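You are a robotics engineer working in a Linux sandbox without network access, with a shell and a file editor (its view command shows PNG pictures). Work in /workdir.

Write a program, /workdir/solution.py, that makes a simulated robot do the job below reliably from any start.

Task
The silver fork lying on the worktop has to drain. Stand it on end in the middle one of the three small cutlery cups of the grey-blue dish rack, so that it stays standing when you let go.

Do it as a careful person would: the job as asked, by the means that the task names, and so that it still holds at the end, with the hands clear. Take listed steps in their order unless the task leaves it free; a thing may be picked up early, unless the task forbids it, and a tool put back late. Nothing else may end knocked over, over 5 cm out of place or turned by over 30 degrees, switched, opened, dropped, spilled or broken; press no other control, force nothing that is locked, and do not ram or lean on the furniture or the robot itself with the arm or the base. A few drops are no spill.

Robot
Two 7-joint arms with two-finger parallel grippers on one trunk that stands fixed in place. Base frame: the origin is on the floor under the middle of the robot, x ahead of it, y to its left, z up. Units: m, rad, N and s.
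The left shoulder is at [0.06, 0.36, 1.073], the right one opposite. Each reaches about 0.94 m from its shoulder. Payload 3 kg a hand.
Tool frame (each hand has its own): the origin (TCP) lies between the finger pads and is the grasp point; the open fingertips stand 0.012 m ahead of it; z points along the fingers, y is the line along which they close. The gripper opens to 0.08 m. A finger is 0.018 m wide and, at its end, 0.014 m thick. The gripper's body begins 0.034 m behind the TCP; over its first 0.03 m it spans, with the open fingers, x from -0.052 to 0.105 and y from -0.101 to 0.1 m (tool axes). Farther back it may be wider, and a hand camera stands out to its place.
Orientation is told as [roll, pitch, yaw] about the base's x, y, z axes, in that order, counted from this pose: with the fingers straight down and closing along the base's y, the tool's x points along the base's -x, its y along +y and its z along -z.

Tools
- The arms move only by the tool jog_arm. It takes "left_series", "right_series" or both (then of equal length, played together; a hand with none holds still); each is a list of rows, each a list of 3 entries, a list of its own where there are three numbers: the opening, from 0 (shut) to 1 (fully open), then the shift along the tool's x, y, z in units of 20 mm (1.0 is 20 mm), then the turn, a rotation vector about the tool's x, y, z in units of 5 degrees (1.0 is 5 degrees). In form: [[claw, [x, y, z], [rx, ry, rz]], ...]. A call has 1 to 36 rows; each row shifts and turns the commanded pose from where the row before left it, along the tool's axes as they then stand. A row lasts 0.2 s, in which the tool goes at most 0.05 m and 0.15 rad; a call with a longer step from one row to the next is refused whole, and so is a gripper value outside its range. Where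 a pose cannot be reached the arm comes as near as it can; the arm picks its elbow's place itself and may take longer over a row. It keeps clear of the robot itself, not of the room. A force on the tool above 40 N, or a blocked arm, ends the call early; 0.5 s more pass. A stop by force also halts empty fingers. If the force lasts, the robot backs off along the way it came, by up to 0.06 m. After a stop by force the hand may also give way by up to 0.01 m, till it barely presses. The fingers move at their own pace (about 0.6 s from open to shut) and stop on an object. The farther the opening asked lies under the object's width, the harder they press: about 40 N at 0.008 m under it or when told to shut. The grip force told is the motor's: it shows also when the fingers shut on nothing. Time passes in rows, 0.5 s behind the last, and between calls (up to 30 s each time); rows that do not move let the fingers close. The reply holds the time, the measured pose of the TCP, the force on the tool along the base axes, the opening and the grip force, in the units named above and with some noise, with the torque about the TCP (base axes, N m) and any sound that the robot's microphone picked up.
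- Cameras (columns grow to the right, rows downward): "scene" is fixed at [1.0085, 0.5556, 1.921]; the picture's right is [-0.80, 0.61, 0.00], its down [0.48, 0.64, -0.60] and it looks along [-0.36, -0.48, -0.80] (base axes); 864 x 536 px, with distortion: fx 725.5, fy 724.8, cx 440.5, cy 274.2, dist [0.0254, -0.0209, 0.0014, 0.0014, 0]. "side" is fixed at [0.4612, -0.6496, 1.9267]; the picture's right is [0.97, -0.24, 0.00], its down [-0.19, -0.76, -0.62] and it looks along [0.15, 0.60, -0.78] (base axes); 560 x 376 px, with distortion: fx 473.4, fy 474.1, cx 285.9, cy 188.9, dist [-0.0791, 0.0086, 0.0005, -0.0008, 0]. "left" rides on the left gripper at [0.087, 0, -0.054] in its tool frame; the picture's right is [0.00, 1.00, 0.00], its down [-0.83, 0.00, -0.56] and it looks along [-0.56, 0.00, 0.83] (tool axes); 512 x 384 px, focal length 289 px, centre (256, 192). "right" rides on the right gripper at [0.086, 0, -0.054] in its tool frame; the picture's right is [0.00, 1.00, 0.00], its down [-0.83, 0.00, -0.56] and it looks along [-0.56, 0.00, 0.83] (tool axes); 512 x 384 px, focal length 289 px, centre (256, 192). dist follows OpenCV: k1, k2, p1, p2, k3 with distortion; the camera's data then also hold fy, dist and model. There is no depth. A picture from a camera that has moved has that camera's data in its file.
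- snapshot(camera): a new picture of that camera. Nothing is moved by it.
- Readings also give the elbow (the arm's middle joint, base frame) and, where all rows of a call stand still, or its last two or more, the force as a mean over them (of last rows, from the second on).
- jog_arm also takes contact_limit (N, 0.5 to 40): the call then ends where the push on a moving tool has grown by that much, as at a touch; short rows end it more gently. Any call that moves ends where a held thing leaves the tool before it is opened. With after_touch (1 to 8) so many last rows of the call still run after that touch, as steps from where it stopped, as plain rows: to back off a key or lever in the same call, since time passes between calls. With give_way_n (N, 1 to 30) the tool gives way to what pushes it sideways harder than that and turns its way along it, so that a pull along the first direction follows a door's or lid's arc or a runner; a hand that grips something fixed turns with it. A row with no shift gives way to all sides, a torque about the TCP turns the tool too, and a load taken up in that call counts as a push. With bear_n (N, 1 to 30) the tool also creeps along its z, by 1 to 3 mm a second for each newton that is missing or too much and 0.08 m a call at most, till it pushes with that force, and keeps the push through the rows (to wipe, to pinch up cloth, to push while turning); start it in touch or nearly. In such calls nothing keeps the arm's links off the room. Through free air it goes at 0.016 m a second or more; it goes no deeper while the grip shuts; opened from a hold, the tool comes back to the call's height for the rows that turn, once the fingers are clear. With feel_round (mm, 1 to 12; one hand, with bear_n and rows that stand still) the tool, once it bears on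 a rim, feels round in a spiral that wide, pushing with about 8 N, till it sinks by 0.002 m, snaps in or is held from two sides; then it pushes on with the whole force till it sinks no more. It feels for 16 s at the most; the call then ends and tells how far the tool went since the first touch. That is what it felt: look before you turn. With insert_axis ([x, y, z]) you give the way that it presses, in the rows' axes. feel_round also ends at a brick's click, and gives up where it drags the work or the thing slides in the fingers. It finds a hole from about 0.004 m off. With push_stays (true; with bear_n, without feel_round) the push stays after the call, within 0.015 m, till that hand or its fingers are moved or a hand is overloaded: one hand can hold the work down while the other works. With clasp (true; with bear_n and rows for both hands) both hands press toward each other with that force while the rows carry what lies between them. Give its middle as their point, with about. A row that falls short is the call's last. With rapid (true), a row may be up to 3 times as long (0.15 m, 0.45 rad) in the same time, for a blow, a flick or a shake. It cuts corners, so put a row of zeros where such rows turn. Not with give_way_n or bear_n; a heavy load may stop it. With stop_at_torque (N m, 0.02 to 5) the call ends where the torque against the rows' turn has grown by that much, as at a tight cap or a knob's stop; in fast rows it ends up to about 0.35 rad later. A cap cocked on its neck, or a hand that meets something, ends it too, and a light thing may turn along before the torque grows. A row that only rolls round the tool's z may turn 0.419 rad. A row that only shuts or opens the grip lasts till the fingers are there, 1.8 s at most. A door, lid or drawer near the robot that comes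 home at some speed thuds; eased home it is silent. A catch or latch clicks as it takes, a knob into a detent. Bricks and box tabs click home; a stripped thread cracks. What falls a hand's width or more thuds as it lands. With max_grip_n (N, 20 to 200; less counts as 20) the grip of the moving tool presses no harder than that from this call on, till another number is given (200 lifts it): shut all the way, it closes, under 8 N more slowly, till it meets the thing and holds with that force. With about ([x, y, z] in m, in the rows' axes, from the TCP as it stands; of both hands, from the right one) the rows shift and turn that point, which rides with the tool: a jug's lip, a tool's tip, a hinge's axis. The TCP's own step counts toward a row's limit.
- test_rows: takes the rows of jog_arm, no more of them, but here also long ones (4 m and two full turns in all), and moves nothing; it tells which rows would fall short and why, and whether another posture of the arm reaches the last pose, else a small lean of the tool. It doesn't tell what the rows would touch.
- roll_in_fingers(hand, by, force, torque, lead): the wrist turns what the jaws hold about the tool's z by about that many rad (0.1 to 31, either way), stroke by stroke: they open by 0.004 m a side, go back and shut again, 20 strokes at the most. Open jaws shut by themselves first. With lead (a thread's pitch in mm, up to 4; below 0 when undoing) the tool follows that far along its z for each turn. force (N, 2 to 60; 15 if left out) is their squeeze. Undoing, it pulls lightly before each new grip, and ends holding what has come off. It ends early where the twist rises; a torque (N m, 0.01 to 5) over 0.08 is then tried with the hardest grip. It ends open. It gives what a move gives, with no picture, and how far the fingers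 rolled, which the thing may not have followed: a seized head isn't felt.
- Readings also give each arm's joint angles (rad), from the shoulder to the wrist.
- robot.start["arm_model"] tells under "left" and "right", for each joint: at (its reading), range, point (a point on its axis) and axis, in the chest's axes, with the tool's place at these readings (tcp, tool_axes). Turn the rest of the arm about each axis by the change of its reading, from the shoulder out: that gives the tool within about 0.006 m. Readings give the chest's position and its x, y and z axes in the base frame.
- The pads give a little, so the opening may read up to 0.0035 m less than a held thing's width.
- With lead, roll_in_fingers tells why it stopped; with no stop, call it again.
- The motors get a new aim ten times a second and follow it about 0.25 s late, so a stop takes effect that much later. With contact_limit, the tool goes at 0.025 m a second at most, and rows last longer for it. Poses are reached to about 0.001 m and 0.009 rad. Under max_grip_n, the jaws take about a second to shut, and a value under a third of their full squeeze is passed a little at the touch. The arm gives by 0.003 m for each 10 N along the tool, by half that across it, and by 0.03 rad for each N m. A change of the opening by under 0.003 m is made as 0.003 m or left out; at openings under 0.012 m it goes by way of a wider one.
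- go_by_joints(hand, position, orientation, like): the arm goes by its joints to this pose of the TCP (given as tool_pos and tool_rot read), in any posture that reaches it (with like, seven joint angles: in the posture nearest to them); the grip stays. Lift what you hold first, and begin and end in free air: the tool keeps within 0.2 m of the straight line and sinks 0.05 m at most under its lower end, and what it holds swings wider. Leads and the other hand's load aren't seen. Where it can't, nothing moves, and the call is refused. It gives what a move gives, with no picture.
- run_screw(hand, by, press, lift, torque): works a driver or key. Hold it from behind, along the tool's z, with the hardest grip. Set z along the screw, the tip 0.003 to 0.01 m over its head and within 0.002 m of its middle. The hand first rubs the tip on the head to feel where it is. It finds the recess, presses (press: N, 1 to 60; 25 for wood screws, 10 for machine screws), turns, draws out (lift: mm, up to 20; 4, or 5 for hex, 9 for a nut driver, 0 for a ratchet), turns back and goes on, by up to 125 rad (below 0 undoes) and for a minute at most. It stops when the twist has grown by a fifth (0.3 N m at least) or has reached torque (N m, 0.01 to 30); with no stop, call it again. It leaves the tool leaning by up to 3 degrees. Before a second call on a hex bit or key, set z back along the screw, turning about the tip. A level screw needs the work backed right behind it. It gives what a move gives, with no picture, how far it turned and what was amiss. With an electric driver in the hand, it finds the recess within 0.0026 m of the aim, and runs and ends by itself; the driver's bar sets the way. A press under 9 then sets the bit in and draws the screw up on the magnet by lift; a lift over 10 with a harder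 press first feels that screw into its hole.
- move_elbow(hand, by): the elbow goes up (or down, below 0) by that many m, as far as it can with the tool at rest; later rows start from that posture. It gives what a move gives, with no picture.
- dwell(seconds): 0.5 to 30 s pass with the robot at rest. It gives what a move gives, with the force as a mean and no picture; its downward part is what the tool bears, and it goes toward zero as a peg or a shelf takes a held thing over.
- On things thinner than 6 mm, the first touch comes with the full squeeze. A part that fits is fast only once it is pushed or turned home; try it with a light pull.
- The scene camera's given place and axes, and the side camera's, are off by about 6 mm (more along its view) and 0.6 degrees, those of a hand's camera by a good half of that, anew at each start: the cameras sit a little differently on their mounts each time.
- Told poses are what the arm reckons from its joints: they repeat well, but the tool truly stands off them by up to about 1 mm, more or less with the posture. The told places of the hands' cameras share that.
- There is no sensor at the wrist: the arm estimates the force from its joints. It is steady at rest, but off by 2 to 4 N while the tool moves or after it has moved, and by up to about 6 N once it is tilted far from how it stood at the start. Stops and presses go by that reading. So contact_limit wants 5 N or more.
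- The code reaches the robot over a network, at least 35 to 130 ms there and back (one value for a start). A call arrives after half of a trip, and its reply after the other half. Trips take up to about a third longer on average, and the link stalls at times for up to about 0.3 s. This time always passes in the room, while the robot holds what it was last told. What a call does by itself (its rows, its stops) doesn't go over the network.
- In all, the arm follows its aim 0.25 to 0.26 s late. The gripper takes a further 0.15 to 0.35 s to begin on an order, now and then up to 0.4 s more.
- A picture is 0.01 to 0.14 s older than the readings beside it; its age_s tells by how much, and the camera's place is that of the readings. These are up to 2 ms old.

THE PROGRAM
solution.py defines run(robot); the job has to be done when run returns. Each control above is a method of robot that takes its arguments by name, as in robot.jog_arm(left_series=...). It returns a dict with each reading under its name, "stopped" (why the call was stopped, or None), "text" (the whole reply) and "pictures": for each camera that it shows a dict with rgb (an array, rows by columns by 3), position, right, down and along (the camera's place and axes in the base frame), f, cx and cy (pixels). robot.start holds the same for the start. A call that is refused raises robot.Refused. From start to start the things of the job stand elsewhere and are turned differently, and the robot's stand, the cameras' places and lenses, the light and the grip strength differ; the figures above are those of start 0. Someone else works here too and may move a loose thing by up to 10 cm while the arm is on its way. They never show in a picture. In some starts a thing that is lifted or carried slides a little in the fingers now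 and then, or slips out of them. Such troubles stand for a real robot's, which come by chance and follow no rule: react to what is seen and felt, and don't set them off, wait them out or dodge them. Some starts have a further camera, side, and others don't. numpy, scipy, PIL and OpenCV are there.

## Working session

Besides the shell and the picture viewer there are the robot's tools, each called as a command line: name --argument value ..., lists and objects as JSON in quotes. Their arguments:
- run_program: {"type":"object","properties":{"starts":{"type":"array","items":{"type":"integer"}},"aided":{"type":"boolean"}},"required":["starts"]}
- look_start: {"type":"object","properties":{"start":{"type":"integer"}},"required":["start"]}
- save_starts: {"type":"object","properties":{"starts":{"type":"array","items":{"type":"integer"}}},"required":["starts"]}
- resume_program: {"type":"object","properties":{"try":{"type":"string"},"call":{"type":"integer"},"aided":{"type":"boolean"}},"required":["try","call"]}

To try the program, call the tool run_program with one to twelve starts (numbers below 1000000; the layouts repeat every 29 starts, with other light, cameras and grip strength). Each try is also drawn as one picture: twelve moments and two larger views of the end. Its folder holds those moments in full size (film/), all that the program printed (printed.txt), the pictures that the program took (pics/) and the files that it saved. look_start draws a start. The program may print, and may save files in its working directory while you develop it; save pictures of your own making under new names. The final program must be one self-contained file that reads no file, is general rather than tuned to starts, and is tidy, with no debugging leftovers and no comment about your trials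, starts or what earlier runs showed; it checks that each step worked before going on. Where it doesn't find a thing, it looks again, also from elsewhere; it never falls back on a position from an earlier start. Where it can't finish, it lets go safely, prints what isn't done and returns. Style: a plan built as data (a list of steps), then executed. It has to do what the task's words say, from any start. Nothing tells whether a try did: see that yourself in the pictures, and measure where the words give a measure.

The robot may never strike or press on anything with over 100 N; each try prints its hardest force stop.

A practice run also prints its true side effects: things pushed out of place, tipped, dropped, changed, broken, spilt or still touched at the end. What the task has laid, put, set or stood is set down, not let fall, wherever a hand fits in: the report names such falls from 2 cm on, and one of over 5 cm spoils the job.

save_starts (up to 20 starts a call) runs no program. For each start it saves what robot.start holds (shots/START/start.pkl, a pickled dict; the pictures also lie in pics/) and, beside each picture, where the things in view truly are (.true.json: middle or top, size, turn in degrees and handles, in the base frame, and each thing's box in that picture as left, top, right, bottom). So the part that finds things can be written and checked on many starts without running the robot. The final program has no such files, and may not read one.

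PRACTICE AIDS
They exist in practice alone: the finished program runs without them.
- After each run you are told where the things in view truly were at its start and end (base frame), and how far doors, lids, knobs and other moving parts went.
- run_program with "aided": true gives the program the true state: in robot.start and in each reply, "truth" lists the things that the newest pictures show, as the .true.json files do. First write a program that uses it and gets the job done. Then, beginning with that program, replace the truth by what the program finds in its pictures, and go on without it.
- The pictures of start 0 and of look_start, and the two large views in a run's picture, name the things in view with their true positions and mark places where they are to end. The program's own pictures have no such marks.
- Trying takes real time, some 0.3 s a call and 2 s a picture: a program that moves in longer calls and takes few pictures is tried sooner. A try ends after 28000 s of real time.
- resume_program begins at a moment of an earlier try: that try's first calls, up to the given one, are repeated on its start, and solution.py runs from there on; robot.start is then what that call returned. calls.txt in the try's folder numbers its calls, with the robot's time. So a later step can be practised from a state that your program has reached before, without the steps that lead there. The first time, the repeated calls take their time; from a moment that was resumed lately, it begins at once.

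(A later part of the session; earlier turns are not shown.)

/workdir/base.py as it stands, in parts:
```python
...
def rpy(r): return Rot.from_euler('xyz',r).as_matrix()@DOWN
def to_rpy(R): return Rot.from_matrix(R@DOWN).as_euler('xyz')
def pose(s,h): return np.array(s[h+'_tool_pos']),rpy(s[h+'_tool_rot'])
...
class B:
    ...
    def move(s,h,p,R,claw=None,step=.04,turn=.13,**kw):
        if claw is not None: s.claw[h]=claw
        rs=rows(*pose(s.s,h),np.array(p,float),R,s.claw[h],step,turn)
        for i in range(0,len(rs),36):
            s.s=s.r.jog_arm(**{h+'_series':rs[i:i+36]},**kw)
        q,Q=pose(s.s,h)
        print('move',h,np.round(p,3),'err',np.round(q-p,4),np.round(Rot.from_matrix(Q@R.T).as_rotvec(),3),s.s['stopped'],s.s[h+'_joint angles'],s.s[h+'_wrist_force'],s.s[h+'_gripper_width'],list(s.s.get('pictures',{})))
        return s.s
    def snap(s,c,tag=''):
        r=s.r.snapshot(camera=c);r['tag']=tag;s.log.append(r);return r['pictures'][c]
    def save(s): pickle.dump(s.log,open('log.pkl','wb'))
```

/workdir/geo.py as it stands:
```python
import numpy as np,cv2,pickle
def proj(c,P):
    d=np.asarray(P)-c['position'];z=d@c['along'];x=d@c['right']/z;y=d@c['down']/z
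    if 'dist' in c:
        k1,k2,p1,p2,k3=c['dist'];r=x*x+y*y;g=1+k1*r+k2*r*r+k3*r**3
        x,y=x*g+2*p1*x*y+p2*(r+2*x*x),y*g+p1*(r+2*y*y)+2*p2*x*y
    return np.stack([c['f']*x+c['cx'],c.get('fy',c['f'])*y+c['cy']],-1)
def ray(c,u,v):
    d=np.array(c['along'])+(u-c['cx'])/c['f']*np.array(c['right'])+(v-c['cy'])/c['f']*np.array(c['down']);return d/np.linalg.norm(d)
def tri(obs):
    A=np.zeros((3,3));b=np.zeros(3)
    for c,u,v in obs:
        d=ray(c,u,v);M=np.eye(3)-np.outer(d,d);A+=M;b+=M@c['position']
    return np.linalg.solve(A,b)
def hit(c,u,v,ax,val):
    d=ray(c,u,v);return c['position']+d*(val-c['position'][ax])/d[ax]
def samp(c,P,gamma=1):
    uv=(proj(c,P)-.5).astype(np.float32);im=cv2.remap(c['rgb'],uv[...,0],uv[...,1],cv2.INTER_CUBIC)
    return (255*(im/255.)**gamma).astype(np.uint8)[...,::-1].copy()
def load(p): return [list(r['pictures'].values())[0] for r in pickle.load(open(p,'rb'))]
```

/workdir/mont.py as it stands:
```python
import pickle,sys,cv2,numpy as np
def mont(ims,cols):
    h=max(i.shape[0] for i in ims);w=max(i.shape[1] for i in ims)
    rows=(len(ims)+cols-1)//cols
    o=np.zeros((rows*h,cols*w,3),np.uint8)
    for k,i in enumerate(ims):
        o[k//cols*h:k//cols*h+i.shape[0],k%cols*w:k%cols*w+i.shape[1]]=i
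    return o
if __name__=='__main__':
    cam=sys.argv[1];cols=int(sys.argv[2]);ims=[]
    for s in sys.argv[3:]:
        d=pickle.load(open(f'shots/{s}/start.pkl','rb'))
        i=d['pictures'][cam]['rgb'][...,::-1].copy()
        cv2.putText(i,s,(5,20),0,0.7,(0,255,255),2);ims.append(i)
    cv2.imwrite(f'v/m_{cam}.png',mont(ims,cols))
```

View /workdir/v/a.png

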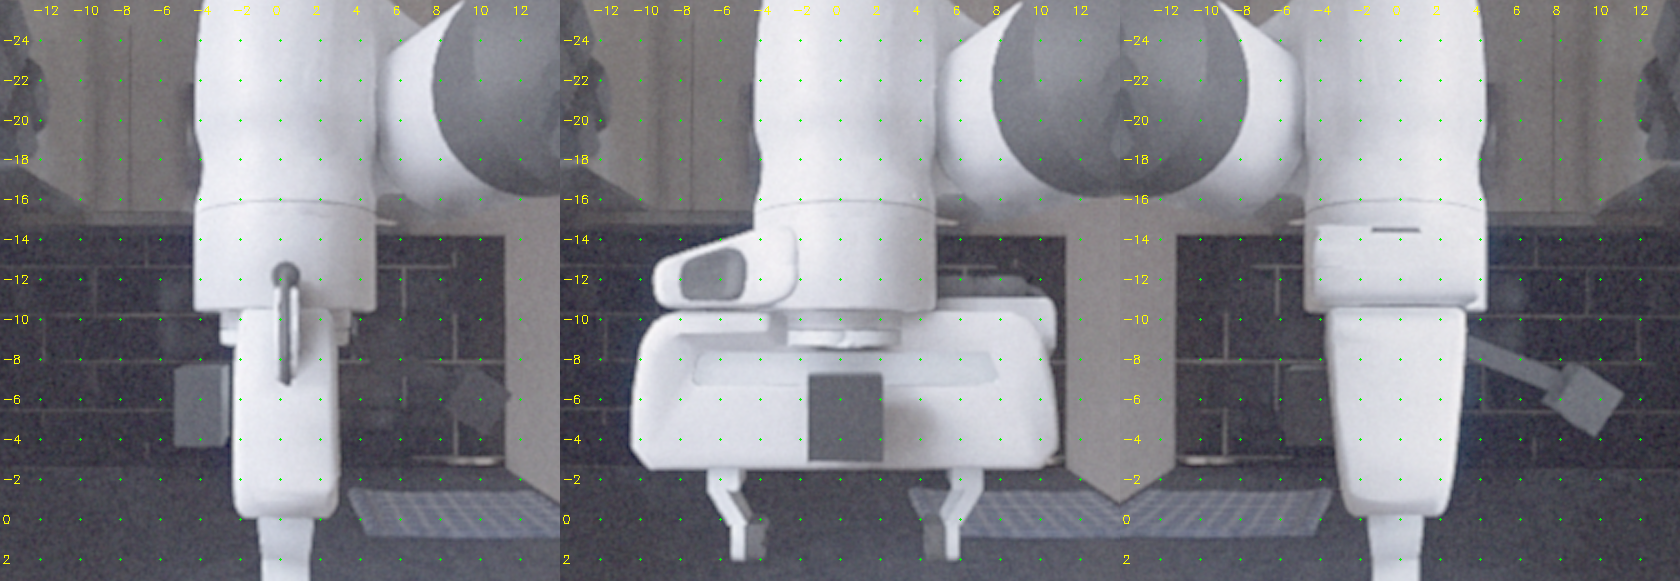

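View /workdir/v/b.png

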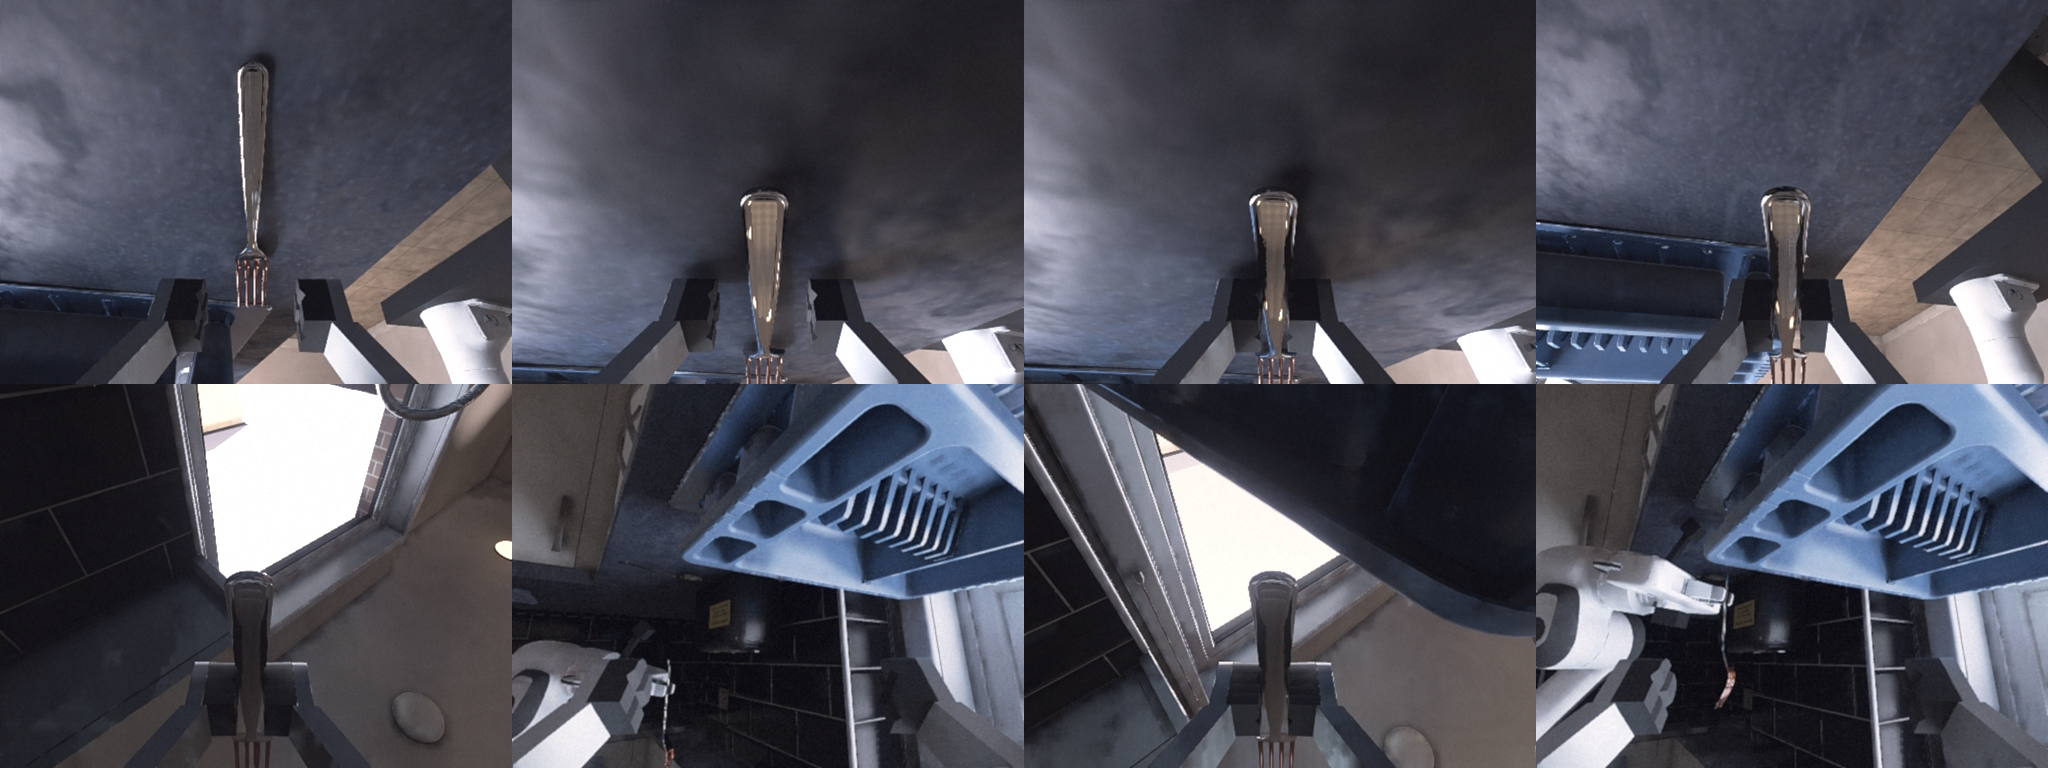

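```bash
cd /workdir; cat > kin.py <<'E'
class Arm:
    def __init__(self,start,hand):
        m=start['arm_model'][hand];o=np.array(start['chest position'])
        self.at=np.array(m['at']);self.lo,self.hi=np.array(m['range']).T
        self.point=np.array(m['point'])+o;ax=np.array(m['axis']);self.axis=ax/np.linalg.norm(ax,axis=1)[:,None]
        self.tcp=np.array(m['tcp'])+o;self.R=np.array(m['tool_axes']).T
        self.K=np.array([np.cross(np.eye(3),a) for a in self.axis])
    def fk(self,q):
        q=np.atleast_2d(q)-self.at;n=len(q);R=np.tile(np.eye(3),(n,1,1));t=np.zeros((n,3));P=[];A=[]
        for j in range(7):
            p=R@self.point[j]+t;P.append(p);A.append(R@self.axis[j]);K=self.K[j]
            R=R@(np.eye(3)+np.sin(q[:,j,None,None])*K+(1-np.cos(q[:,j,None,None]))*(K@K))
            t=p-R@self.point[j]
        return R@self.tcp+t,R@self.R,np.stack(P,1),np.stack(A,1)
    def ik(self,p,R,q,n=60):
        q=np.atleast_2d(q).astype(float).copy();mid=(self.lo+self.hi)/2;half=(self.hi-self.lo)/2
        for i in range(n):
            t,Q,P,A=self.fk(q)
            e=np.c_[(p-t)*4,Rot.from_matrix(R@Q.transpose(0,2,1)).as_rotvec()]
            J=np.concatenate([np.cross(A,t[:,None]-P)*4,A],2).transpose(0,2,1)
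            u=(q-mid)/half;g=-(.05*u+.3*u**7)*(i<n-8)
            dq=g+(J.transpose(0,2,1)@np.linalg.solve(J@J.transpose(0,2,1)+.004*np.eye(6),(e-(J@g[...,None])[...,0])[...,None]))[...,0]
            dq*=np.minimum(1,.3/(np.abs(dq).max(1,keepdims=True)+1e-9))
            q=np.clip(q+dq,self.lo+.05,self.hi-.05)
        return q,np.linalg.norm(e,axis=1)
E
cat base.py kin.py > solution.py; cat >> solution.py <<'E'
def run(robot):
    b=B(robot);T={t['name']:t for t in robot.start['truth']};arm={h:Arm(robot.start,h) for h in ('left','right')}
    f=np.array(T['fork']['centre']);c=np.array(T['second cutlery cup']['top']);ya=np.radians(T['fork']['yaw'])
    def fork(r): return [{k:t[k] for k in ('centre','yaw','tilt','foot_top_z','handles')} for t in r['truth'] if t['name']=='fork']
    def go(h,p,R,q7=None):
        q0=np.array([.3,.4,0,1.6,0,.8,q7 if q7 is not None else 0]);q,e=arm[h].ik(np.array(p),R,q0);t=b.s['t']
        b.s=robot.go_by_joints(hand=h,position=list(map(float,p)),orientation=to_rpy(R).tolist(),like=q[0].tolist())
        print('go',h,q.round(3),e.round(3),b.s[h+'_joint angles'],round(b.s['t']-t,2),b.s['stopped'],np.round(pose(b.s,h)[0]-p,4),np.round(arm[h].fk(b.s[h+'_joint angles'])[0][0]-pose(b.s,h)[0],4))
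    def look(eye,at,up=(0,0,-1)):
        a=np.array(at)-eye;a/=np.linalg.norm(a);r=np.cross(a,up);r/=np.linalg.norm(r);d=np.cross(a,r)
        Rc=np.array([[0,1,0],[-.827,0,-.562],[-.562,0,.827]]).T
        R=np.array([r,d,a]).T@Rc.T
        return np.array(eye)-R@[.087,0,-.054],R
    u=np.array([np.cos(ya),np.sin(ya),0]);th=np.radians(30)
    R=rpy([0,th,ya+np.pi]);g=f-.045*u;g[2]=.906
    h=.9+.001+.012*np.cos(th)+.009*np.sin(th);p=g-R[:,2]*(h-.906)/np.cos(th)
    go('right',p+[0,0,.08],R,-2.5);print(b.s['text']);b.move('right',p+[0,0,.08],R,.4);b.snap('right',b.s)
    b.move('right',p,R,.4);b.snap('right',b.s)
    s=b.move('right',p,R,0);b.snap('right',b.s)
    b.move('right',p+[0,0,.14],R,0);b.snap('right',b.s);print(fork(b.log[-1]))
    az=np.radians(38);R2=rpy([0,th-np.pi/2,az])
    tip=R.T@(f+.097*u+[0,0,.0105]-p);mid=R.T@(f+.085*u+[0,0,.003]-p)
    go('left',*look(c+[-.14,.18,.24],c+[0,0,.13]),-1.4);b.snap('left',b.s)
    q=c+[0,0,.11]-R2@mid
    go('right',q+[-.05,-.25,0],R2,.3);b.snap('right',b.s);print(fork(b.log[-1]))
    b.move('right',q,R2);b.snap('right',b.s);b.snap('left',b.s);print(fork(b.log[-1]))
    b.move('right',q-[0,0,.08],R2,step=.015);b.snap('left',b.s);print(fork(b.log[-1]))
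    s=b.move('right',q-[0,0,.115],R2,step=.003,contact_limit=5);b.snap('left',b.s);print(fork(b.log[-1]))
    p,R2=pose(s,'right');print(p+R2@tip)
    b.move('right',p,R2,.3);b.snap('left',b.s);print(fork(b.log[-1]))
    b.move('right',p,R2,1);b.move('right',p-.08*R2[:,2],R2,step=.02);b.snap('left',b.s);b.snap('right',b.s);print(fork(b.log[-1]))
    b.save()
E
```

```text
(no output)
```

run_program --starts '[11]' --aided true

```text
start 11: the program crashed; ended at 0 s after 0 calls; force stops 0; side effects: none; picture: runs/005_start11/film.png
truly, at the start (base frame, m): fork middle [0.709, -0.05, 0.911], turned -23.0 degrees; spoon middle [0.67, -0.25, 0.909], turned 0.0 degrees; waste knob middle [0.649, 0.551, 0.91], turned to 70.0 degrees (shut 0.0, open 70.0); toaster middle [0.882, -0.295, 0.993], turned -90.0 degrees; toaster lever middle [0.882, -0.347, 1.011], slid to -0.0 (shut 0.0, open 0.056); dish rack middle [0.854, 0.231, 0.943], turned -90.0 degrees
truly, at the end (base frame, m): fork middle [0.709, -0.05, 0.911], turned -23.0 degrees; spoon middle [0.67, -0.25, 0.909], turned 0.0 degrees; waste knob middle [0.649, 0.551, 0.91], turned to 70.0 degrees (shut 0.0, open 70.0); toaster middle [0.882, -0.295, 0.993], turned -90.0 degrees; toaster lever middle [0.882, -0.347, 1.011], slid to -0.0 (shut 0.0, open 0.056); dish rack middle [0.854, 0.231, 0.943], turned -90.0 degrees
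truly, parts that move: waste knob turns from 0 (shut) to 70 (open) degrees: 70 at the start, 70 to 70 on the way, 70 at the end; toaster lever slides from 0 (shut) to 56 (open) mm: -0 at the start, -0 to -0 on the way, -0 at the end
Traceback (most recent call last):
  File "solution.py", line 55, in run
    f=np.array(T['fork']['centre']);c=np.array(T['second cutlery cup']['top']);ya=np.radians(T['fork']['yaw'])
                                               ~^^^^^^^^^^^^^^^^^^^^^^
KeyError: 'second cutlery cup'
```

```bash
cd /workdir; sed -i "s/c=np.array(T\['second cutlery cup'\]\['top'\])/c=np.array(T['waste knob']['centre'])+[-.001,-.325,-.007]/" solution.py
```

```text
(no output)
```

run_program --starts '[11]' --aided true

```text
start 11: the program ran to its end; ended at 26 s after 27 calls; force stops 0; side effects: none; picture: runs/006_start11/film.png
truly, at the start (base frame, m): fork middle [0.709, -0.05, 0.911], turned -23.0 degrees; spoon middle [0.67, -0.25, 0.909], turned 0.0 degrees; waste knob middle [0.649, 0.551, 0.91], turned to 70.0 degrees (shut 0.0, open 70.0); toaster middle [0.882, -0.295, 0.993], turned -90.0 degrees; toaster lever middle [0.882, -0.347, 1.011], slid to -0.0 (shut 0.0, open 0.056); dish rack middle [0.854, 0.231, 0.943], turned -90.0 degrees
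truly, at the end (base frame, m): fork middle [0.68, -0.042, 0.911], turned -21.0 degrees; second cutlery cup top [0.65, 0.235, 0.903], turned -91.0 degrees; waste knob middle [0.649, 0.551, 0.91], turned to 70.0 degrees (shut 0.0, open 70.0); dish rack middle [0.856, 0.237, 0.943], turned -91.0 degrees; spoon middle [0.67, -0.25, 0.909], turned 0.0 degrees
truly, parts that move: waste knob turns from 0 (shut) to 70 (open) degrees: 70 at the start, 70 to 70 on the way, 70 at the end; toaster lever slides from 0 (shut) to 56 (open) mm: -0 at the start, -0 to -0 on the way, -0 at the end
0.03   1.056] err [-0.0001  0.0001 -0.0008] [-0.003 -0.     0.004] stopped in row 4 (right hand): the held thing left the tool; the commanded pose is now the measured one [0.452, 0.309, 0.141, 1.794, -0.658, 0.841, -1.766] [0.6, -1.6, -0.6] 0.0 []
[{'centre': [0.68, -0.042, 0.911], 'yaw': -21.0, 'tilt': 0, 'foot_top_z': [0.9, 0.922], 'handles': [[0.655, -0.033, 0.907]]}]
go left [[ 0.063 -0.302 -0.093  2.326  0.524  0.86  -1.235]] [0.] [0.099, -0.304, -0.127, 2.33, 0.517, 0.855, -1.236] 2.6 None [-0.0004  0.0001 -0.0004] [-0.     -0.0003 -0.0001]
go right [[ 2.067 -0.156 -1.48   2.364  0.053 -0.251 -0.223]] [0.] [2.08, -0.166, -1.478, 2.361, 0.117, -0.251, -0.288] 3.6 None [0.0003 0.0007 0.0004] [ 0.0001 -0.0006 -0.0002]
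[{'centre': [0.68, -0.042, 0.911], 'yaw': -21.0, 'tilt': 0, 'foot_top_z': [0.9, 0.922], 'handles': [[0.655, -0.033, 0.907]]}]
move right [0.647 0.225 1.149] err [-0.0342 -0.1688 -0.0006] [-0.     0.     0.004] None [2.864, -0.583, -1.784, 1.826, 1.431, -0.572, -1.782] [1.8, -0.9, 0.8] 0.0 []
[{'centre': [0.68, -0.042, 0.911], 'yaw': -21.0, 'tilt': 0, 'foot_top_z': [0.9, 0.922], 'handles': [[0.655, -0.033, 0.907]]}]
move right [0.647 0.225 1.069] err [-0.0341 -0.1677  0.0785] [ 0.006 -0.006  0.002] None [2.862, -0.583, -1.784, 1.843, 1.386, -0.571, -1.735] [2.3, -1.4, 1.4] 0.0 []
[{'centre': [0.68, -0.042, 0.911], 'yaw': -21.0, 'tilt': 0, 'foot_top_z': [0.9, 0.922], 'handles': [[0.655, -0.033, 0.907]]}]
move right [0.647 0.225 1.034] err [-0.0341 -0.1651  0.1107] [ 0.011 -0.003  0.01 ] None [2.866, -0.59, -1.785, 1.845, 1.377, -0.567, -1.73] [2.1, -1.3, 3.5] 0.0 []
[{'centre': [0.68, -0.042, 0.911], 'yaw': -21.0, 'tilt': 0, 'foot_top_z': [0.9, 0.922], 'handles': [[0.655, -0.033, 0.907]]}]
[0.60840228 0.05781463 0.99664837]
move right [0.612 0.06  1.144] err [ 0.      0.     -0.0001] [0. 0. 0.] None [2.866, -0.59, -1.785, 1.845, 1.377, -0.567, -1.73] [2.0, -1.4, 3.4] 0.024 []
[{'centre': [0.68, -0.042, 0.911], 'yaw': -21.0, 'tilt': 0, 'foot_top_z': [0.9, 0.922], 'handles': [[0.655, -0.033, 0.907]]}]
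move right [0.612 0.06  1.144] err [ 0.      0.     -0.0001] [0. 0. 0.] None [2.866, -0.59, -1.785, 1.845, 1.377, -0.567, -1.73] [2.1, -1.2, 3.4] 0.0801 []
move right [0.558 0.016 1.184] err [ 0.0008 -0.0011  0.0001] [ 0.001 -0.002 -0.001] None [2.34, -0.225, -1.408, 2.04, 1.686, -0.335, -1.759] [2.6, -0.3, 1.9] 0.0801 []
[{'centre': [0.68, -0.042, 0.911], 'yaw': -21.0, 'tilt': 0, 'foot_top_z': [0.9, 0.922], 'handles': [[0.655, -0.033, 0.907]]}]
```

```bash
cd /workdir; grep -a -E '^(move|go|\[)' runs/006_start11/printed.txt | cut -c1-330 | head -7; python3 - <<'E'
from geo import *
from mont import mont
C=load('runs/006_start11/log.pkl')
cv2.imwrite('v/b.png',mont([c['rgb'][...,::-1] for c in C[:4]],4))
E
```

```text
go right [[ 0.478  0.381  0.097  1.838 -0.717  0.741 -1.681]] [0.] [0.436, 0.38, 0.143, 1.841, -0.737, 0.744, -1.672] 3.5 None [-0.0003 -0.0002 -0.0002] [-0.0002 -0.0003  0.0004]
move right [ 0.662 -0.03   0.996] err [ 0.0004 -0.      0.0003] [-0.006  0.001 -0.007] None [0.442, 0.386, 0.141, 1.829, -0.738, 0.761, -1.665] [1.4, -1.5, -1.2] 0.0315 []
move right [ 0.662 -0.03   0.916] err [-0.0003 -0.     -0.0004] [ 0.01  -0.003  0.001] None [0.492, 0.506, 0.061, 1.857, -0.829, 0.614, -1.545] [1.7, -0.3, -1.2] 0.0315 []
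move right [ 0.662 -0.03   0.916] err [0.0005 0.0003 0.0005] [-0.005  0.003  0.   ] None [0.496, 0.51, 0.063, 1.845, -0.826, 0.635, -1.555] [1.1, -0.2, -2.7] 0.009 []
move right [ 0.662 -0.03   1.056] err [-0.0001  0.0001 -0.0008] [-0.003 -0.     0.004] stopped in row 4 (right hand): the held thing left the tool; the commanded pose is now the measured one [0.452, 0.309, 0.141, 1.794, -0.658, 0.841, -1.766] [0.6, -1.6, -0.6] 0.0 []
[{'centre': [0.68, -0.042, 0.911], 'yaw': -21.0, 'tilt': 0, 'foot_top_z': [0.9, 0.922], 'handles': [[0.655, -0.033, 0.907]]}]
go left [[ 0.063 -0.302 -0.093  2.326  0.524  0.86  -1.235]] [0.] [0.099, -0.304, -0.127, 2.33, 0.517, 0.855, -1.236] 2.6 None [-0.0004  0.0001 -0.0004] [-0.     -0.0003 -0.0001]
```

View /workdir/v/b.png

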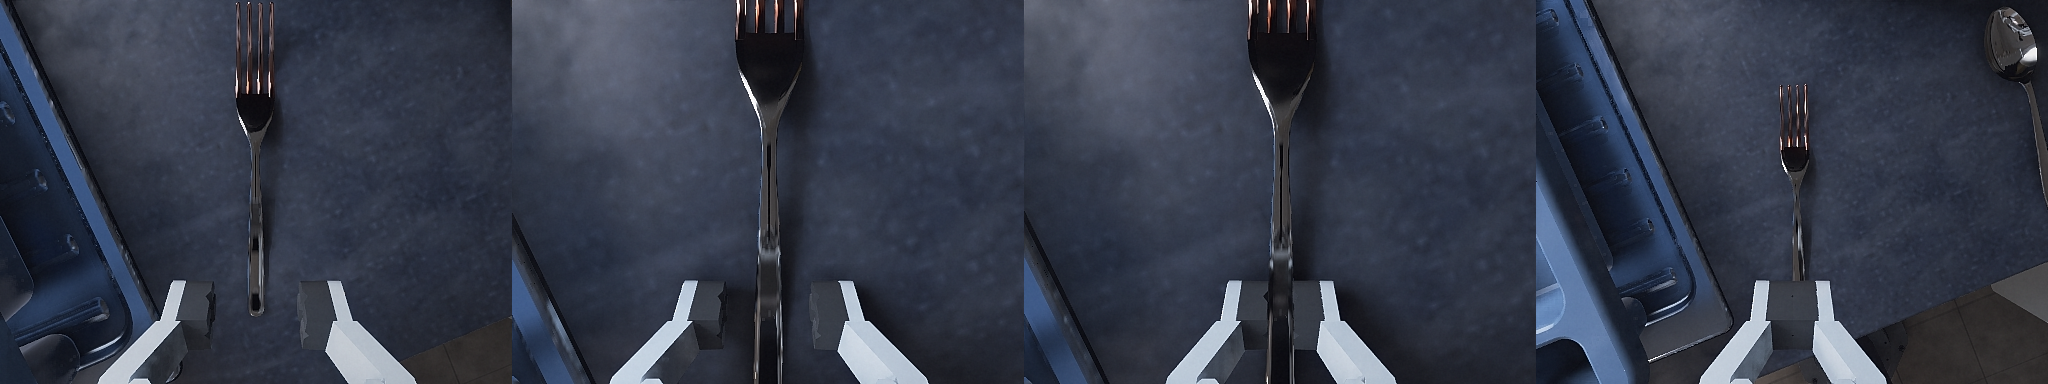

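View /workdir/runs/006_start11/film.png

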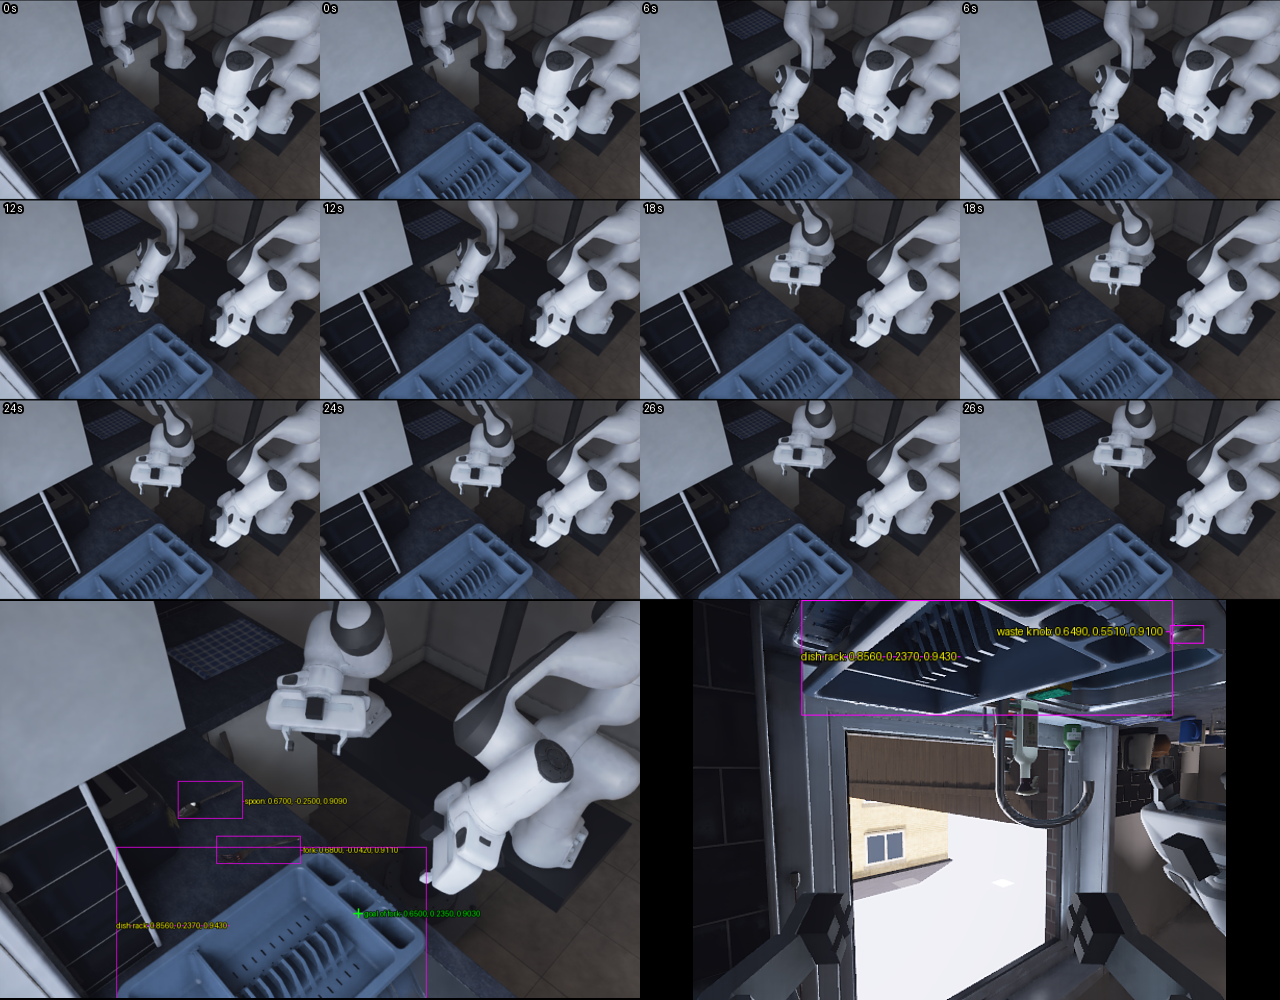

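```bash
cd /workdir; cat > t1.py <<'E'
from base import *
exec(open('kin.py').read())
L=pickle.load(open('runs/006_start11/log.pkl','rb'))
for r in L[:4]: print([t['centre'] for t in r['truth'] if t['name']=='dish rack'])
s=pickle.load(open('shots/0/start.pkl','rb'));A=Arm(s,'right')
np.set_printoptions(precision=2,suppress=True,linewidth=200)
for c in [(.648,.126),(.648,.226),(.748,.176),(.748,.226)]:
  for th in (30,):
    for az in (-15,0,15,30,45,60,75,90,105):
        R=rpy([0,np.radians(th-90),np.radians(az)]);o=[]
        for z in (1.155,1.045):
            seeds=np.array([[.6+a,.5,-a,1.5,b,.5,-b] for a in(-.6,0,.6) for b in (-1.2,0,1.2)])
            q,e=A.ik(np.array([*c,z]),R,seeds)
            cost=e*100+np.maximum(0,.4-q[:,5])+.3*abs(q[:,2])+.1*abs(q[:,4]);k=cost.argmin();o.append(f'{q[k]} {e[k]:.3f}')
        print(c,th,az,*o)
E
python3 t1.py
```

```text
[[0.854, 0.231, 0.943]]
[[0.856, 0.237, 0.943]]
[[0.856, 0.237, 0.943]]
[[0.856, 0.237, 0.943]]
(0.648, 0.126) 30 -15 [ 0.8   0.44  0.05  1.49 -1.19  1.02  1.69] 0.000 [ 0.86  0.54 -0.04  1.57 -1.27  0.92  1.89] 0.000
(0.648, 0.126) 30 0 [ 0.85  0.35 -0.09  1.64 -1.21  0.67  1.6 ] 0.000 [ 0.9   0.48 -0.16  1.69 -1.4   0.59  1.87] 0.000
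(0.648, 0.126) 30 15 [ 0.73  0.32 -0.05  1.7  -1.27  0.37  1.48] 0.000 [ 0.4   0.48  0.35  1.72 -1.76  0.47  1.86] 0.000
(0.648, 0.126) 30 30 [ 0.41  0.35  0.23  1.71 -1.3   0.13  1.28] 0.000 [-0.22  0.78  1.07  1.74 -2.08  0.51  1.6 ] 0.000
(0.648, 0.126) 30 45 [ 0.82  0.35 -0.04  1.75  1.08  0.   -1.07] 0.000 [ 1.13  0.54 -0.41  1.64  2.03  0.13 -1.86] 0.000
(0.648, 0.126) 30 60 [ 0.69  0.32  0.04  1.71  1.27  0.28 -1.44] 0.000 [ 0.72  0.46  0.01  1.7   1.73  0.28 -1.9 ] 0.000
(0.648, 0.126) 30 75 [ 0.58  0.34  0.06  1.66  1.24  0.59 -1.57] 0.000 [ 0.57  0.47  0.09  1.7   1.48  0.54 -1.87] 0.000
(0.648, 0.126) 30 90 [ 0.48  0.41  0.09  1.54  1.15  0.89 -1.65] 0.000 [ 0.47  0.52  0.12  1.62  1.28  0.81 -1.88] 0.000
(0.648, 0.126) 30 105 [ 0.39  0.54  0.15  1.34  1.04  1.19 -1.7 ] 0.000 [ 0.39  0.63  0.17  1.44  1.09  1.08 -1.89] 0.000
(0.648, 0.226) 30 -15 [ 1.01  0.78 -0.11  0.97 -0.99  1.15  1.53] 0.000 [ 1.06  0.84 -0.21  1.12 -1.    1.01  1.71] 0.000
(0.648, 0.226) 30 0 [ 0.87  0.62  0.02  1.24 -1.14  0.85  1.5 ] 0.000 [ 0.89  0.71 -0.02  1.33 -1.27  0.76  1.72] 0.000
(0.648, 0.226) 30 15 [ 0.74  0.55  0.11  1.37 -1.2   0.56  1.39] 0.000 [ 0.66  0.67  0.19  1.41 -1.51  0.54  1.69] 0.000
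(0.648, 0.226) 30 30 [ 0.64  0.55  0.14  1.43 -1.11  0.27  1.15] 0.000 [ 0.42  0.72  0.43  1.42 -1.71  0.34  1.58] 0.000
(0.648, 0.226) 30 45 [ 0.81  0.54 -0.03  1.55  0.1   0.   -0.08] 0.000 [ 0.78  0.69  0.03  1.6   0.13 -0.2  -0.14] 0.000
(0.648, 0.226) 30 60 [ 0.78  0.54  0.06  1.45  0.96  0.21 -1.08] 0.000 [ 0.77  0.68  0.11  1.42  1.42  0.13 -1.58] 0.000
(0.648, 0.226) 30 75 [ 0.66  0.55  0.13  1.38  1.05  0.49 -1.35] 0.000 [ 0.64  0.67  0.17  1.42  1.3   0.41 -1.65] 0.000
(0.648, 0.226) 30 90 [ 0.56  0.62  0.17  1.24  1.01  0.8  -1.47] 0.000 [ 0.55  0.72  0.2   1.33  1.15  0.7  -1.69] 0.000
(0.648, 0.226) 30 105 [ 0.5   0.79  0.23  0.97  0.91  1.12 -1.51] 0.000 [ 0.49  0.85  0.24  1.12  0.98  1.   -1.7 ] 0.000
(0.748, 0.176) 30 -15 [ 0.87  0.98 -0.17  0.65 -0.86  1.07  1.33] 0.000 [ 0.9   0.99 -0.23  0.9  -0.93  0.91  1.55] 0.000
(0.748, 0.176) 30 0 [ 0.77  0.77 -0.06  1.03 -0.99  0.73  1.31] 0.000 [ 0.8   0.85 -0.13  1.13 -1.12  0.61  1.53] 0.000
(0.748, 0.176) 30 15 [ 0.66  0.7   0.02  1.17 -0.97  0.44  1.13] 0.000 [ 0.67  0.81 -0.04  1.21 -1.23  0.34  1.44] 0.000
(0.748, 0.176) 30 30 [ 0.54  0.7   0.12  1.24 -0.74  0.2   0.72] 0.000 [ 0.59  0.83 -0.    1.23 -1.08  0.06  1.11] 0.000
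(0.748, 0.176) 30 45 [ 0.69  0.69  0.    1.27  0.53  0.16 -0.57] 0.000 [ 0.73  0.83  0.01  1.24  1.03  0.04 -1.06] 0.000
(0.748, 0.176) 30 60 [ 0.62  0.7   0.06  1.18  0.9   0.4  -1.09] 0.000 [ 0.6   0.81  0.13  1.22  1.15  0.29 -1.4 ] 0.000
(0.748, 0.176) 30 75 [ 0.52  0.76  0.13  1.05  0.93  0.69 -1.28] 0.000 [ 0.5   0.85  0.17  1.14  1.09  0.58 -1.52] 0.000
(0.748, 0.176) 30 90 [ 0.44  0.96  0.21  0.7   0.83  1.04 -1.33] 0.000 [ 0.43  0.97  0.21  0.92  0.95  0.9  -1.55] 0.000
(0.748, 0.176) 30 105 [ 0.37  1.29  0.99  0.22  0.04  1.35 -1.28] 0.113 [ 0.37  1.39  0.84  0.27  0.19  1.29 -1.41] 0.062
(0.748, 0.226) 30 -15 [ 0.95  1.3  -0.93  0.21 -0.02  1.15  1.15] 0.113 [ 0.97  1.4  -0.87  0.29 -0.11  1.07  1.28] 0.066
(0.748, 0.226) 30 0 [ 0.98  1.15 -0.66  0.49 -0.22  0.85  1.  ] 0.001 [ 0.85  1.05 -0.16  0.8  -0.94  0.72  1.38] 0.000
(0.748, 0.226) 30 15 [ 0.74  0.88 -0.01  0.88 -0.84  0.55  1.02] 0.000 [ 0.76  0.96 -0.09  0.98 -1.01  0.41  1.27] 0.000
(0.748, 0.226) 30 30 [ 0.63  0.85  0.11  0.99 -0.67  0.32  0.66] 0.000 [ 0.66  0.96 -0.01  1.04 -0.86  0.15  0.93] 0.000
(0.748, 0.226) 30 45 [ 0.71  0.84  0.01  1.04  0.26  0.22 -0.29] 0.000 [ 0.76  0.96 -0.01  1.09  0.58  0.06 -0.59] 0.000
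(0.748, 0.226) 30 60 [ 0.68  0.86  0.04  0.94  0.73  0.43 -0.89] 0.000 [ 0.66  0.95  0.12  1.02  0.93  0.28 -1.16] 0.000
(0.748, 0.226) 30 75 [ 0.58  0.96  0.15  0.74  0.77  0.72 -1.1 ] 0.000 [ 0.57  1.    0.19  0.9   0.93  0.57 -1.34] 0.000
(0.748, 0.226) 30 90 [ 0.28  1.12  0.89  0.68  0.11  0.88 -1.11] 0.072 [ 0.4   1.32  0.8   0.46  0.2   0.91 -1.24] 0.011
(0.748, 0.226) 30 105 [ 0.45  1.32  1.    0.19  0.    1.26 -1.25] 0.185 [ 0.22  1.26  0.97  0.72  0.11  0.99 -1.39] 0.140
```

```bash
cd /workdir; cat base.py kin.py > solution.py; cat >> solution.py <<'E'
def run(robot):
    b=B(robot);T={t['name']:t for t in robot.start['truth']};arm={h:Arm(robot.start,h) for h in ('left','right')}
    f=np.array(T['fork']['centre']);c=np.array(T['waste knob']['centre'])+[-.001,-.325,-.007];ya=np.radians(T['fork']['yaw'])
    def fork(r): return [{k:t[k] for k in ('centre','yaw','tilt','foot_top_z')} for t in r['truth'] if t['name']=='fork']
    def go(h,p,R,q7=None):
        q0=np.array([.3,.4,0,1.6,0,.8,q7 if q7 is not None else 0]);q,e=arm[h].ik(np.array(p),R,q0);t=b.s['t']
        b.s=robot.go_by_joints(hand=h,position=list(map(float,p)),orientation=to_rpy(R).tolist(),like=q[0].tolist())
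        print('go',h,q.round(2),e.round(3),b.s[h+'_joint angles'],round(b.s['t']-t,2),b.s['stopped'])
    u=np.array([np.cos(ya),np.sin(ya),0])
    deep=f[0]>.8
    g=f+(.055 if deep else -.02)*u;g[2]=.904 if deep else .911
    R=Rot.from_rotvec([.2,-.45,0] if deep else [.25,-.1,0]).as_matrix()@rpy([0,0,-np.pi/2+.3 if deep else np.pi/2]);p=g-.012*R[:,2]+[0,0,.004]
    b.move('right',[.55,-.15,1.15],rpy([0,0,0]),0)
    go('right',p+[-.03,0,.08],R,1.5 if deep else -1.5);b.snap('right',b.s)
    b.move('right',p+[0,0,.008],R,0)
    s=b.move('right',p-[0,0,.012],R,0,step=.002,contact_limit=5);b.snap('right',b.s);print(fork(b.log[-1]))
    p,_=pose(s,'right')
    d=np.array([-.15,.02,0]) if deep else np.array([0,-.09,0])
    b.move('right',p+d,R,0,step=.012,bear_n=7);b.snap('right',b.s);print(fork(b.log[-1]))
    p,_=pose(b.s,'right');b.move('right',p+[0,0,.1],R,0);b.snap('right',b.s);print(fork(b.log[-1]))
    b.save()
E
```

```text
(no output)
```

run_program --starts '[3,15]' --aided true

```text
start 3: the program ran to its end; ended at 11 s after 10 calls; force stops 0; side effects: none; picture: runs/007_start3/film.png
truly, at the start (base frame, m): fork middle [0.661, 0.009, 0.911], turned -12.0 degrees; second cutlery cup top [0.648, 0.226, 0.903], turned -90.0 degrees; spoon middle [0.67, -0.25, 0.909], turned 0.0 degrees; toaster middle [0.882, -0.295, 0.993], turned -90.0 degrees; waste knob middle [0.649, 0.551, 0.91], turned to 70.0 degrees (shut 0.0, open 70.0)
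truly, at the end (base frame, m): fork middle [0.66, -0.085, 0.911], turned 6.0 degrees; second cutlery cup top [0.648, 0.226, 0.903], turned -90.0 degrees; spoon middle [0.67, -0.25, 0.909], turned 0.0 degrees; toaster middle [0.882, -0.295, 0.993], turned -90.0 degrees; dish rack middle [0.854, 0.231, 0.943], turned -90.0 degrees; waste knob middle [0.649, 0.551, 0.91], turned to 70.0 degrees (shut 0.0, open 70.0)
truly, parts that move: waste knob turns from 0 (shut) to 70 (open) degrees: 70 at the start, 70 to 70 on the way, 70 at the end
move right [ 0.55 -0.15  1.15] err [-0.0001 -0.0001 -0.0002] [ 0.     0.    -0.002] None [0.265, -0.091, 0.134, 1.97, 0.012, 1.26, 0.398] [-0.1, 0.2, 0.8] 0.0 []
go right [[ 0.35  0.31  0.23  1.9   0.13  0.72 -1.09]] [0.] [0.332, 0.319, 0.251, 1.894, 0.117, 0.728, -1.082] 2.8 None
move right [0.64  0.01  0.935] err [0.     0.0004 0.0008] [ 0.003 -0.003  0.003] None [0.326, 0.492, 0.241, 1.831, 0.094, 0.616, -1.119] [-0.3, 1.8, 1.3] 0.0 []
move right [0.64  0.01  0.915] err [0.0001 0.0001 0.0014] [ 0.005 -0.004  0.002] None [0.326, 0.522, 0.241, 1.84, 0.091, 0.576, -1.122] [-0.7, 3.0, 5.0] 0.0 []
[{'centre': [0.661, -0.053, 0.911], 'yaw': -20.0, 'tilt': 0, 'foot_top_z': [0.9, 0.922]}]
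move right [ 0.64  -0.08   0.916] err [-0.0004  0.0082 -0.0005] [ 0.005  0.003 -0.005] None [0.18, 0.428, 0.269, 1.99, 0.157, 0.55, -1.276] [-2.1, 14.2, 16.5] 0.0 []
[{'centre': [0.66, -0.082, 0.911], 'yaw': 5.0, 'tilt': 0, 'foot_top_z': [0.9, 0.922]}]
move right [ 0.64  -0.072  1.016] err [ 0.0006 -0.0056 -0.0096] [-0.013  0.003  0.004] None [0.162, 0.281, 0.276, 1.941, 0.15, 0.749, -1.253] [-1.1, 2.6, -0.1] 0.0 []
[{'centre': [0.66, -0.085, 0.911], 'yaw': 6.0, 'tilt': 0, 'foot_top_z': [0.9, 0.922]}]

start 15: the program ran to its end; ended at 11 s after 10 calls; force stops 0; side effects: none; picture: runs/007_start15/film.png
truly, at the start (base frame, m): fork middle [0.858, -0.116, 0.911], turned -171.0 degrees; second cutlery cup top [0.648, 0.226, 0.903], turned -90.0 degrees; dish rack middle [0.854, 0.231, 0.943], turned -90.0 degrees; waste knob middle [0.649, 0.551, 0.91], turned to 70.0 degrees (shut 0.0, open 70.0); spoon middle [0.67, -0.25, 0.909], turned 0.0 degrees; toaster middle [0.882, -0.295, 0.993], turned -90.0 degrees; toaster lever middle [0.882, -0.347, 1.011], slid to -0.0 (shut 0.0, open 0.056)
truly, at the end (base frame, m): fork middle [0.72, -0.093, 0.911], turned -171.0 degrees; second cutlery cup top [0.648, 0.226, 0.903], turned -90.0 degrees; spoon middle [0.67, -0.25, 0.909], turned 0.0 degrees; toaster middle [0.882, -0.295, 0.993], turned -90.0 degrees; dish rack middle [0.854, 0.231, 0.943], turned -90.0 degrees; waste knob middle [0.649, 0.551, 0.91], turned to 70.0 degrees (shut 0.0, open 70.0); toaster lever middle [0.882, -0.347, 1.011], slid to -0.0 (shut 0.0, open 0.056)
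truly, parts that move: waste knob turns from 0 (shut) to 70 (open) degrees: 70 at the start, 70 to 70 on the way, 70 at the end; toaster lever slides from 0 (shut) to 56 (open) mm: -0 at the start, -0 to -0 on the way, -0 at the end
move right [ 0.55 -0.15  1.15] err [-0.0002  0.0004 -0.0004] [ 0.     0.003 -0.004] None [0.281, -0.087, 0.12, 1.967, 0.012, 1.265, 0.4] [-0.6, -0.7, 0.8] 0.0 []
go right [[ 0.7   0.53 -0.42  1.74  0.52  0.47  1.24]] [0.] [0.682, 0.52, -0.401, 1.744, 0.504, 0.456, 1.251] 1.9 None
move right [ 0.798 -0.127  0.927] err [ 0.0002 -0.0001  0.001 ] [-0.006  0.003  0.005] None [0.59, 0.71, -0.319, 1.609, 0.569, 0.41, 1.183] [-0.2, -0.2, -0.3] 0.0 []
move right [ 0.798 -0.127  0.907] err [-0.0002 -0.0009  0.0155] [-0.006  0.003  0.004] stopped in row 5 (right hand): the force on the tool changed by as much as was asked; the commanded pose now lies on the row's line, as far along as the tool got [0.586, 0.716, -0.314, 1.613, 0.574, 0.398, 1.178] [0.3, -0.4, 1.3] 0.0 []
[{'centre': [0.858, -0.116, 0.911], 'yaw': -171.0, 'tilt': 0, 'foot_top_z': [0.9, 0.922]}]
move right [ 0.648 -0.108  0.922] err [ 0.0126  0.0026 -0.0015] [ 0.005 -0.027  0.001] None [0.754, 0.417, -0.29, 2.14, 0.625, 0.103, 1.182] [10.2, -1.6, 25.5] 0.0 []
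[{'centre': [0.718, -0.094, 0.925], 'yaw': -171.0, 'tilt': 14, 'foot_top_z': [0.891, 0.959]}]
move right [ 0.661 -0.105  1.021] err [-0.0023  0.001  -0.0156] [-0.001  0.027 -0.004] None [0.946, 0.258, -0.536, 2.124, 0.363, 0.344, 1.417] [0.6, -1.7, -1.6] 0.0 []
[{'centre': [0.72, -0.093, 0.911], 'yaw': -171.0, 'tilt': 0, 'foot_top_z': [0.9, 0.922]}]
```

```bash
cd /workdir; python3 - <<'E'
from geo import *
from mont import mont
L=pickle.load(open('runs/007_start3/log.pkl','rb'))
for r in L: print([t['centre'] for t in r['truth'] if t['name']=='fork'])
C=load('runs/003_start4/log.pkl')
f=np.array([.72,-.3,.9]);u=np.array([1.,0,0]);w=np.array([0,1.,0]);Z=np.array([0,0,1.])
S=np.arange(-.11,.11,.00025);H=np.arange(.03,-.03,-.00025)
def grid(im):
    for s in np.arange(-.1,.11,.01):
        x=int((s+.11)/.00025);cv2.putText(im,str(int(round(s*1000))),(x-10,14),0,.35,(0,255,255))
        for v in np.arange(-.02,.021,.01): cv2.circle(im,(x,int((.03-v)/.00025)),1,(0,255,0),-1)
    return im
ims=[]
for s in (10,1):
    import json
    d=pickle.load(open(f'shots/{s}/start.pkl','rb'));ims.append(grid(samp(d['pictures']['right'],np.array([.67,-.25,.908])+S[None,:,None]*u+H[:,None,None]*w,.6)))
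ims.append(grid(samp(C[15],f+S[None,:,None]*u+(H[:,None,None]+.01)*Z,.5)))
ims.append(grid(samp(C[0],f+[0,0,.008]+S[None,:,None]*u+H[:,None,None]*w,.6)))
cv2.imwrite('v/a.png',mont(ims,2))
print('sink rim',hit(C[1],424,230,2,.9)-[.698,.176,0],hit(C[1],440,150,2,.9)-[.698,.176,0],hit(C[1],490,116,2,.9)-[.698,.176,0])
print('label',[ (tri([(C[8],*a),(C[9],*b)])-[.698,.176,0]).round(3) for a,b in [((199,81),(149,69)),((283,81),(212,61)),((283,120),(214,97)),((199,120),(151,104))]])
E
```

```text
[[0.661, 0.009, 0.911]]
[[0.661, -0.053, 0.911]]
[[0.66, -0.082, 0.911]]
[[0.66, -0.085, 0.911]]
sink rim [ 0.04170778 -0.17953194  0.9       ] [-0.02173363 -0.17861791  0.9       ] [-0.04571054 -0.14778309  0.9       ]
label [array([ 0.156, -0.506,  0.975]), array([ 0.15 , -0.387,  0.98 ]), array([ 0.159, -0.387,  1.034]), array([ 0.165, -0.508,  1.03 ])]
```

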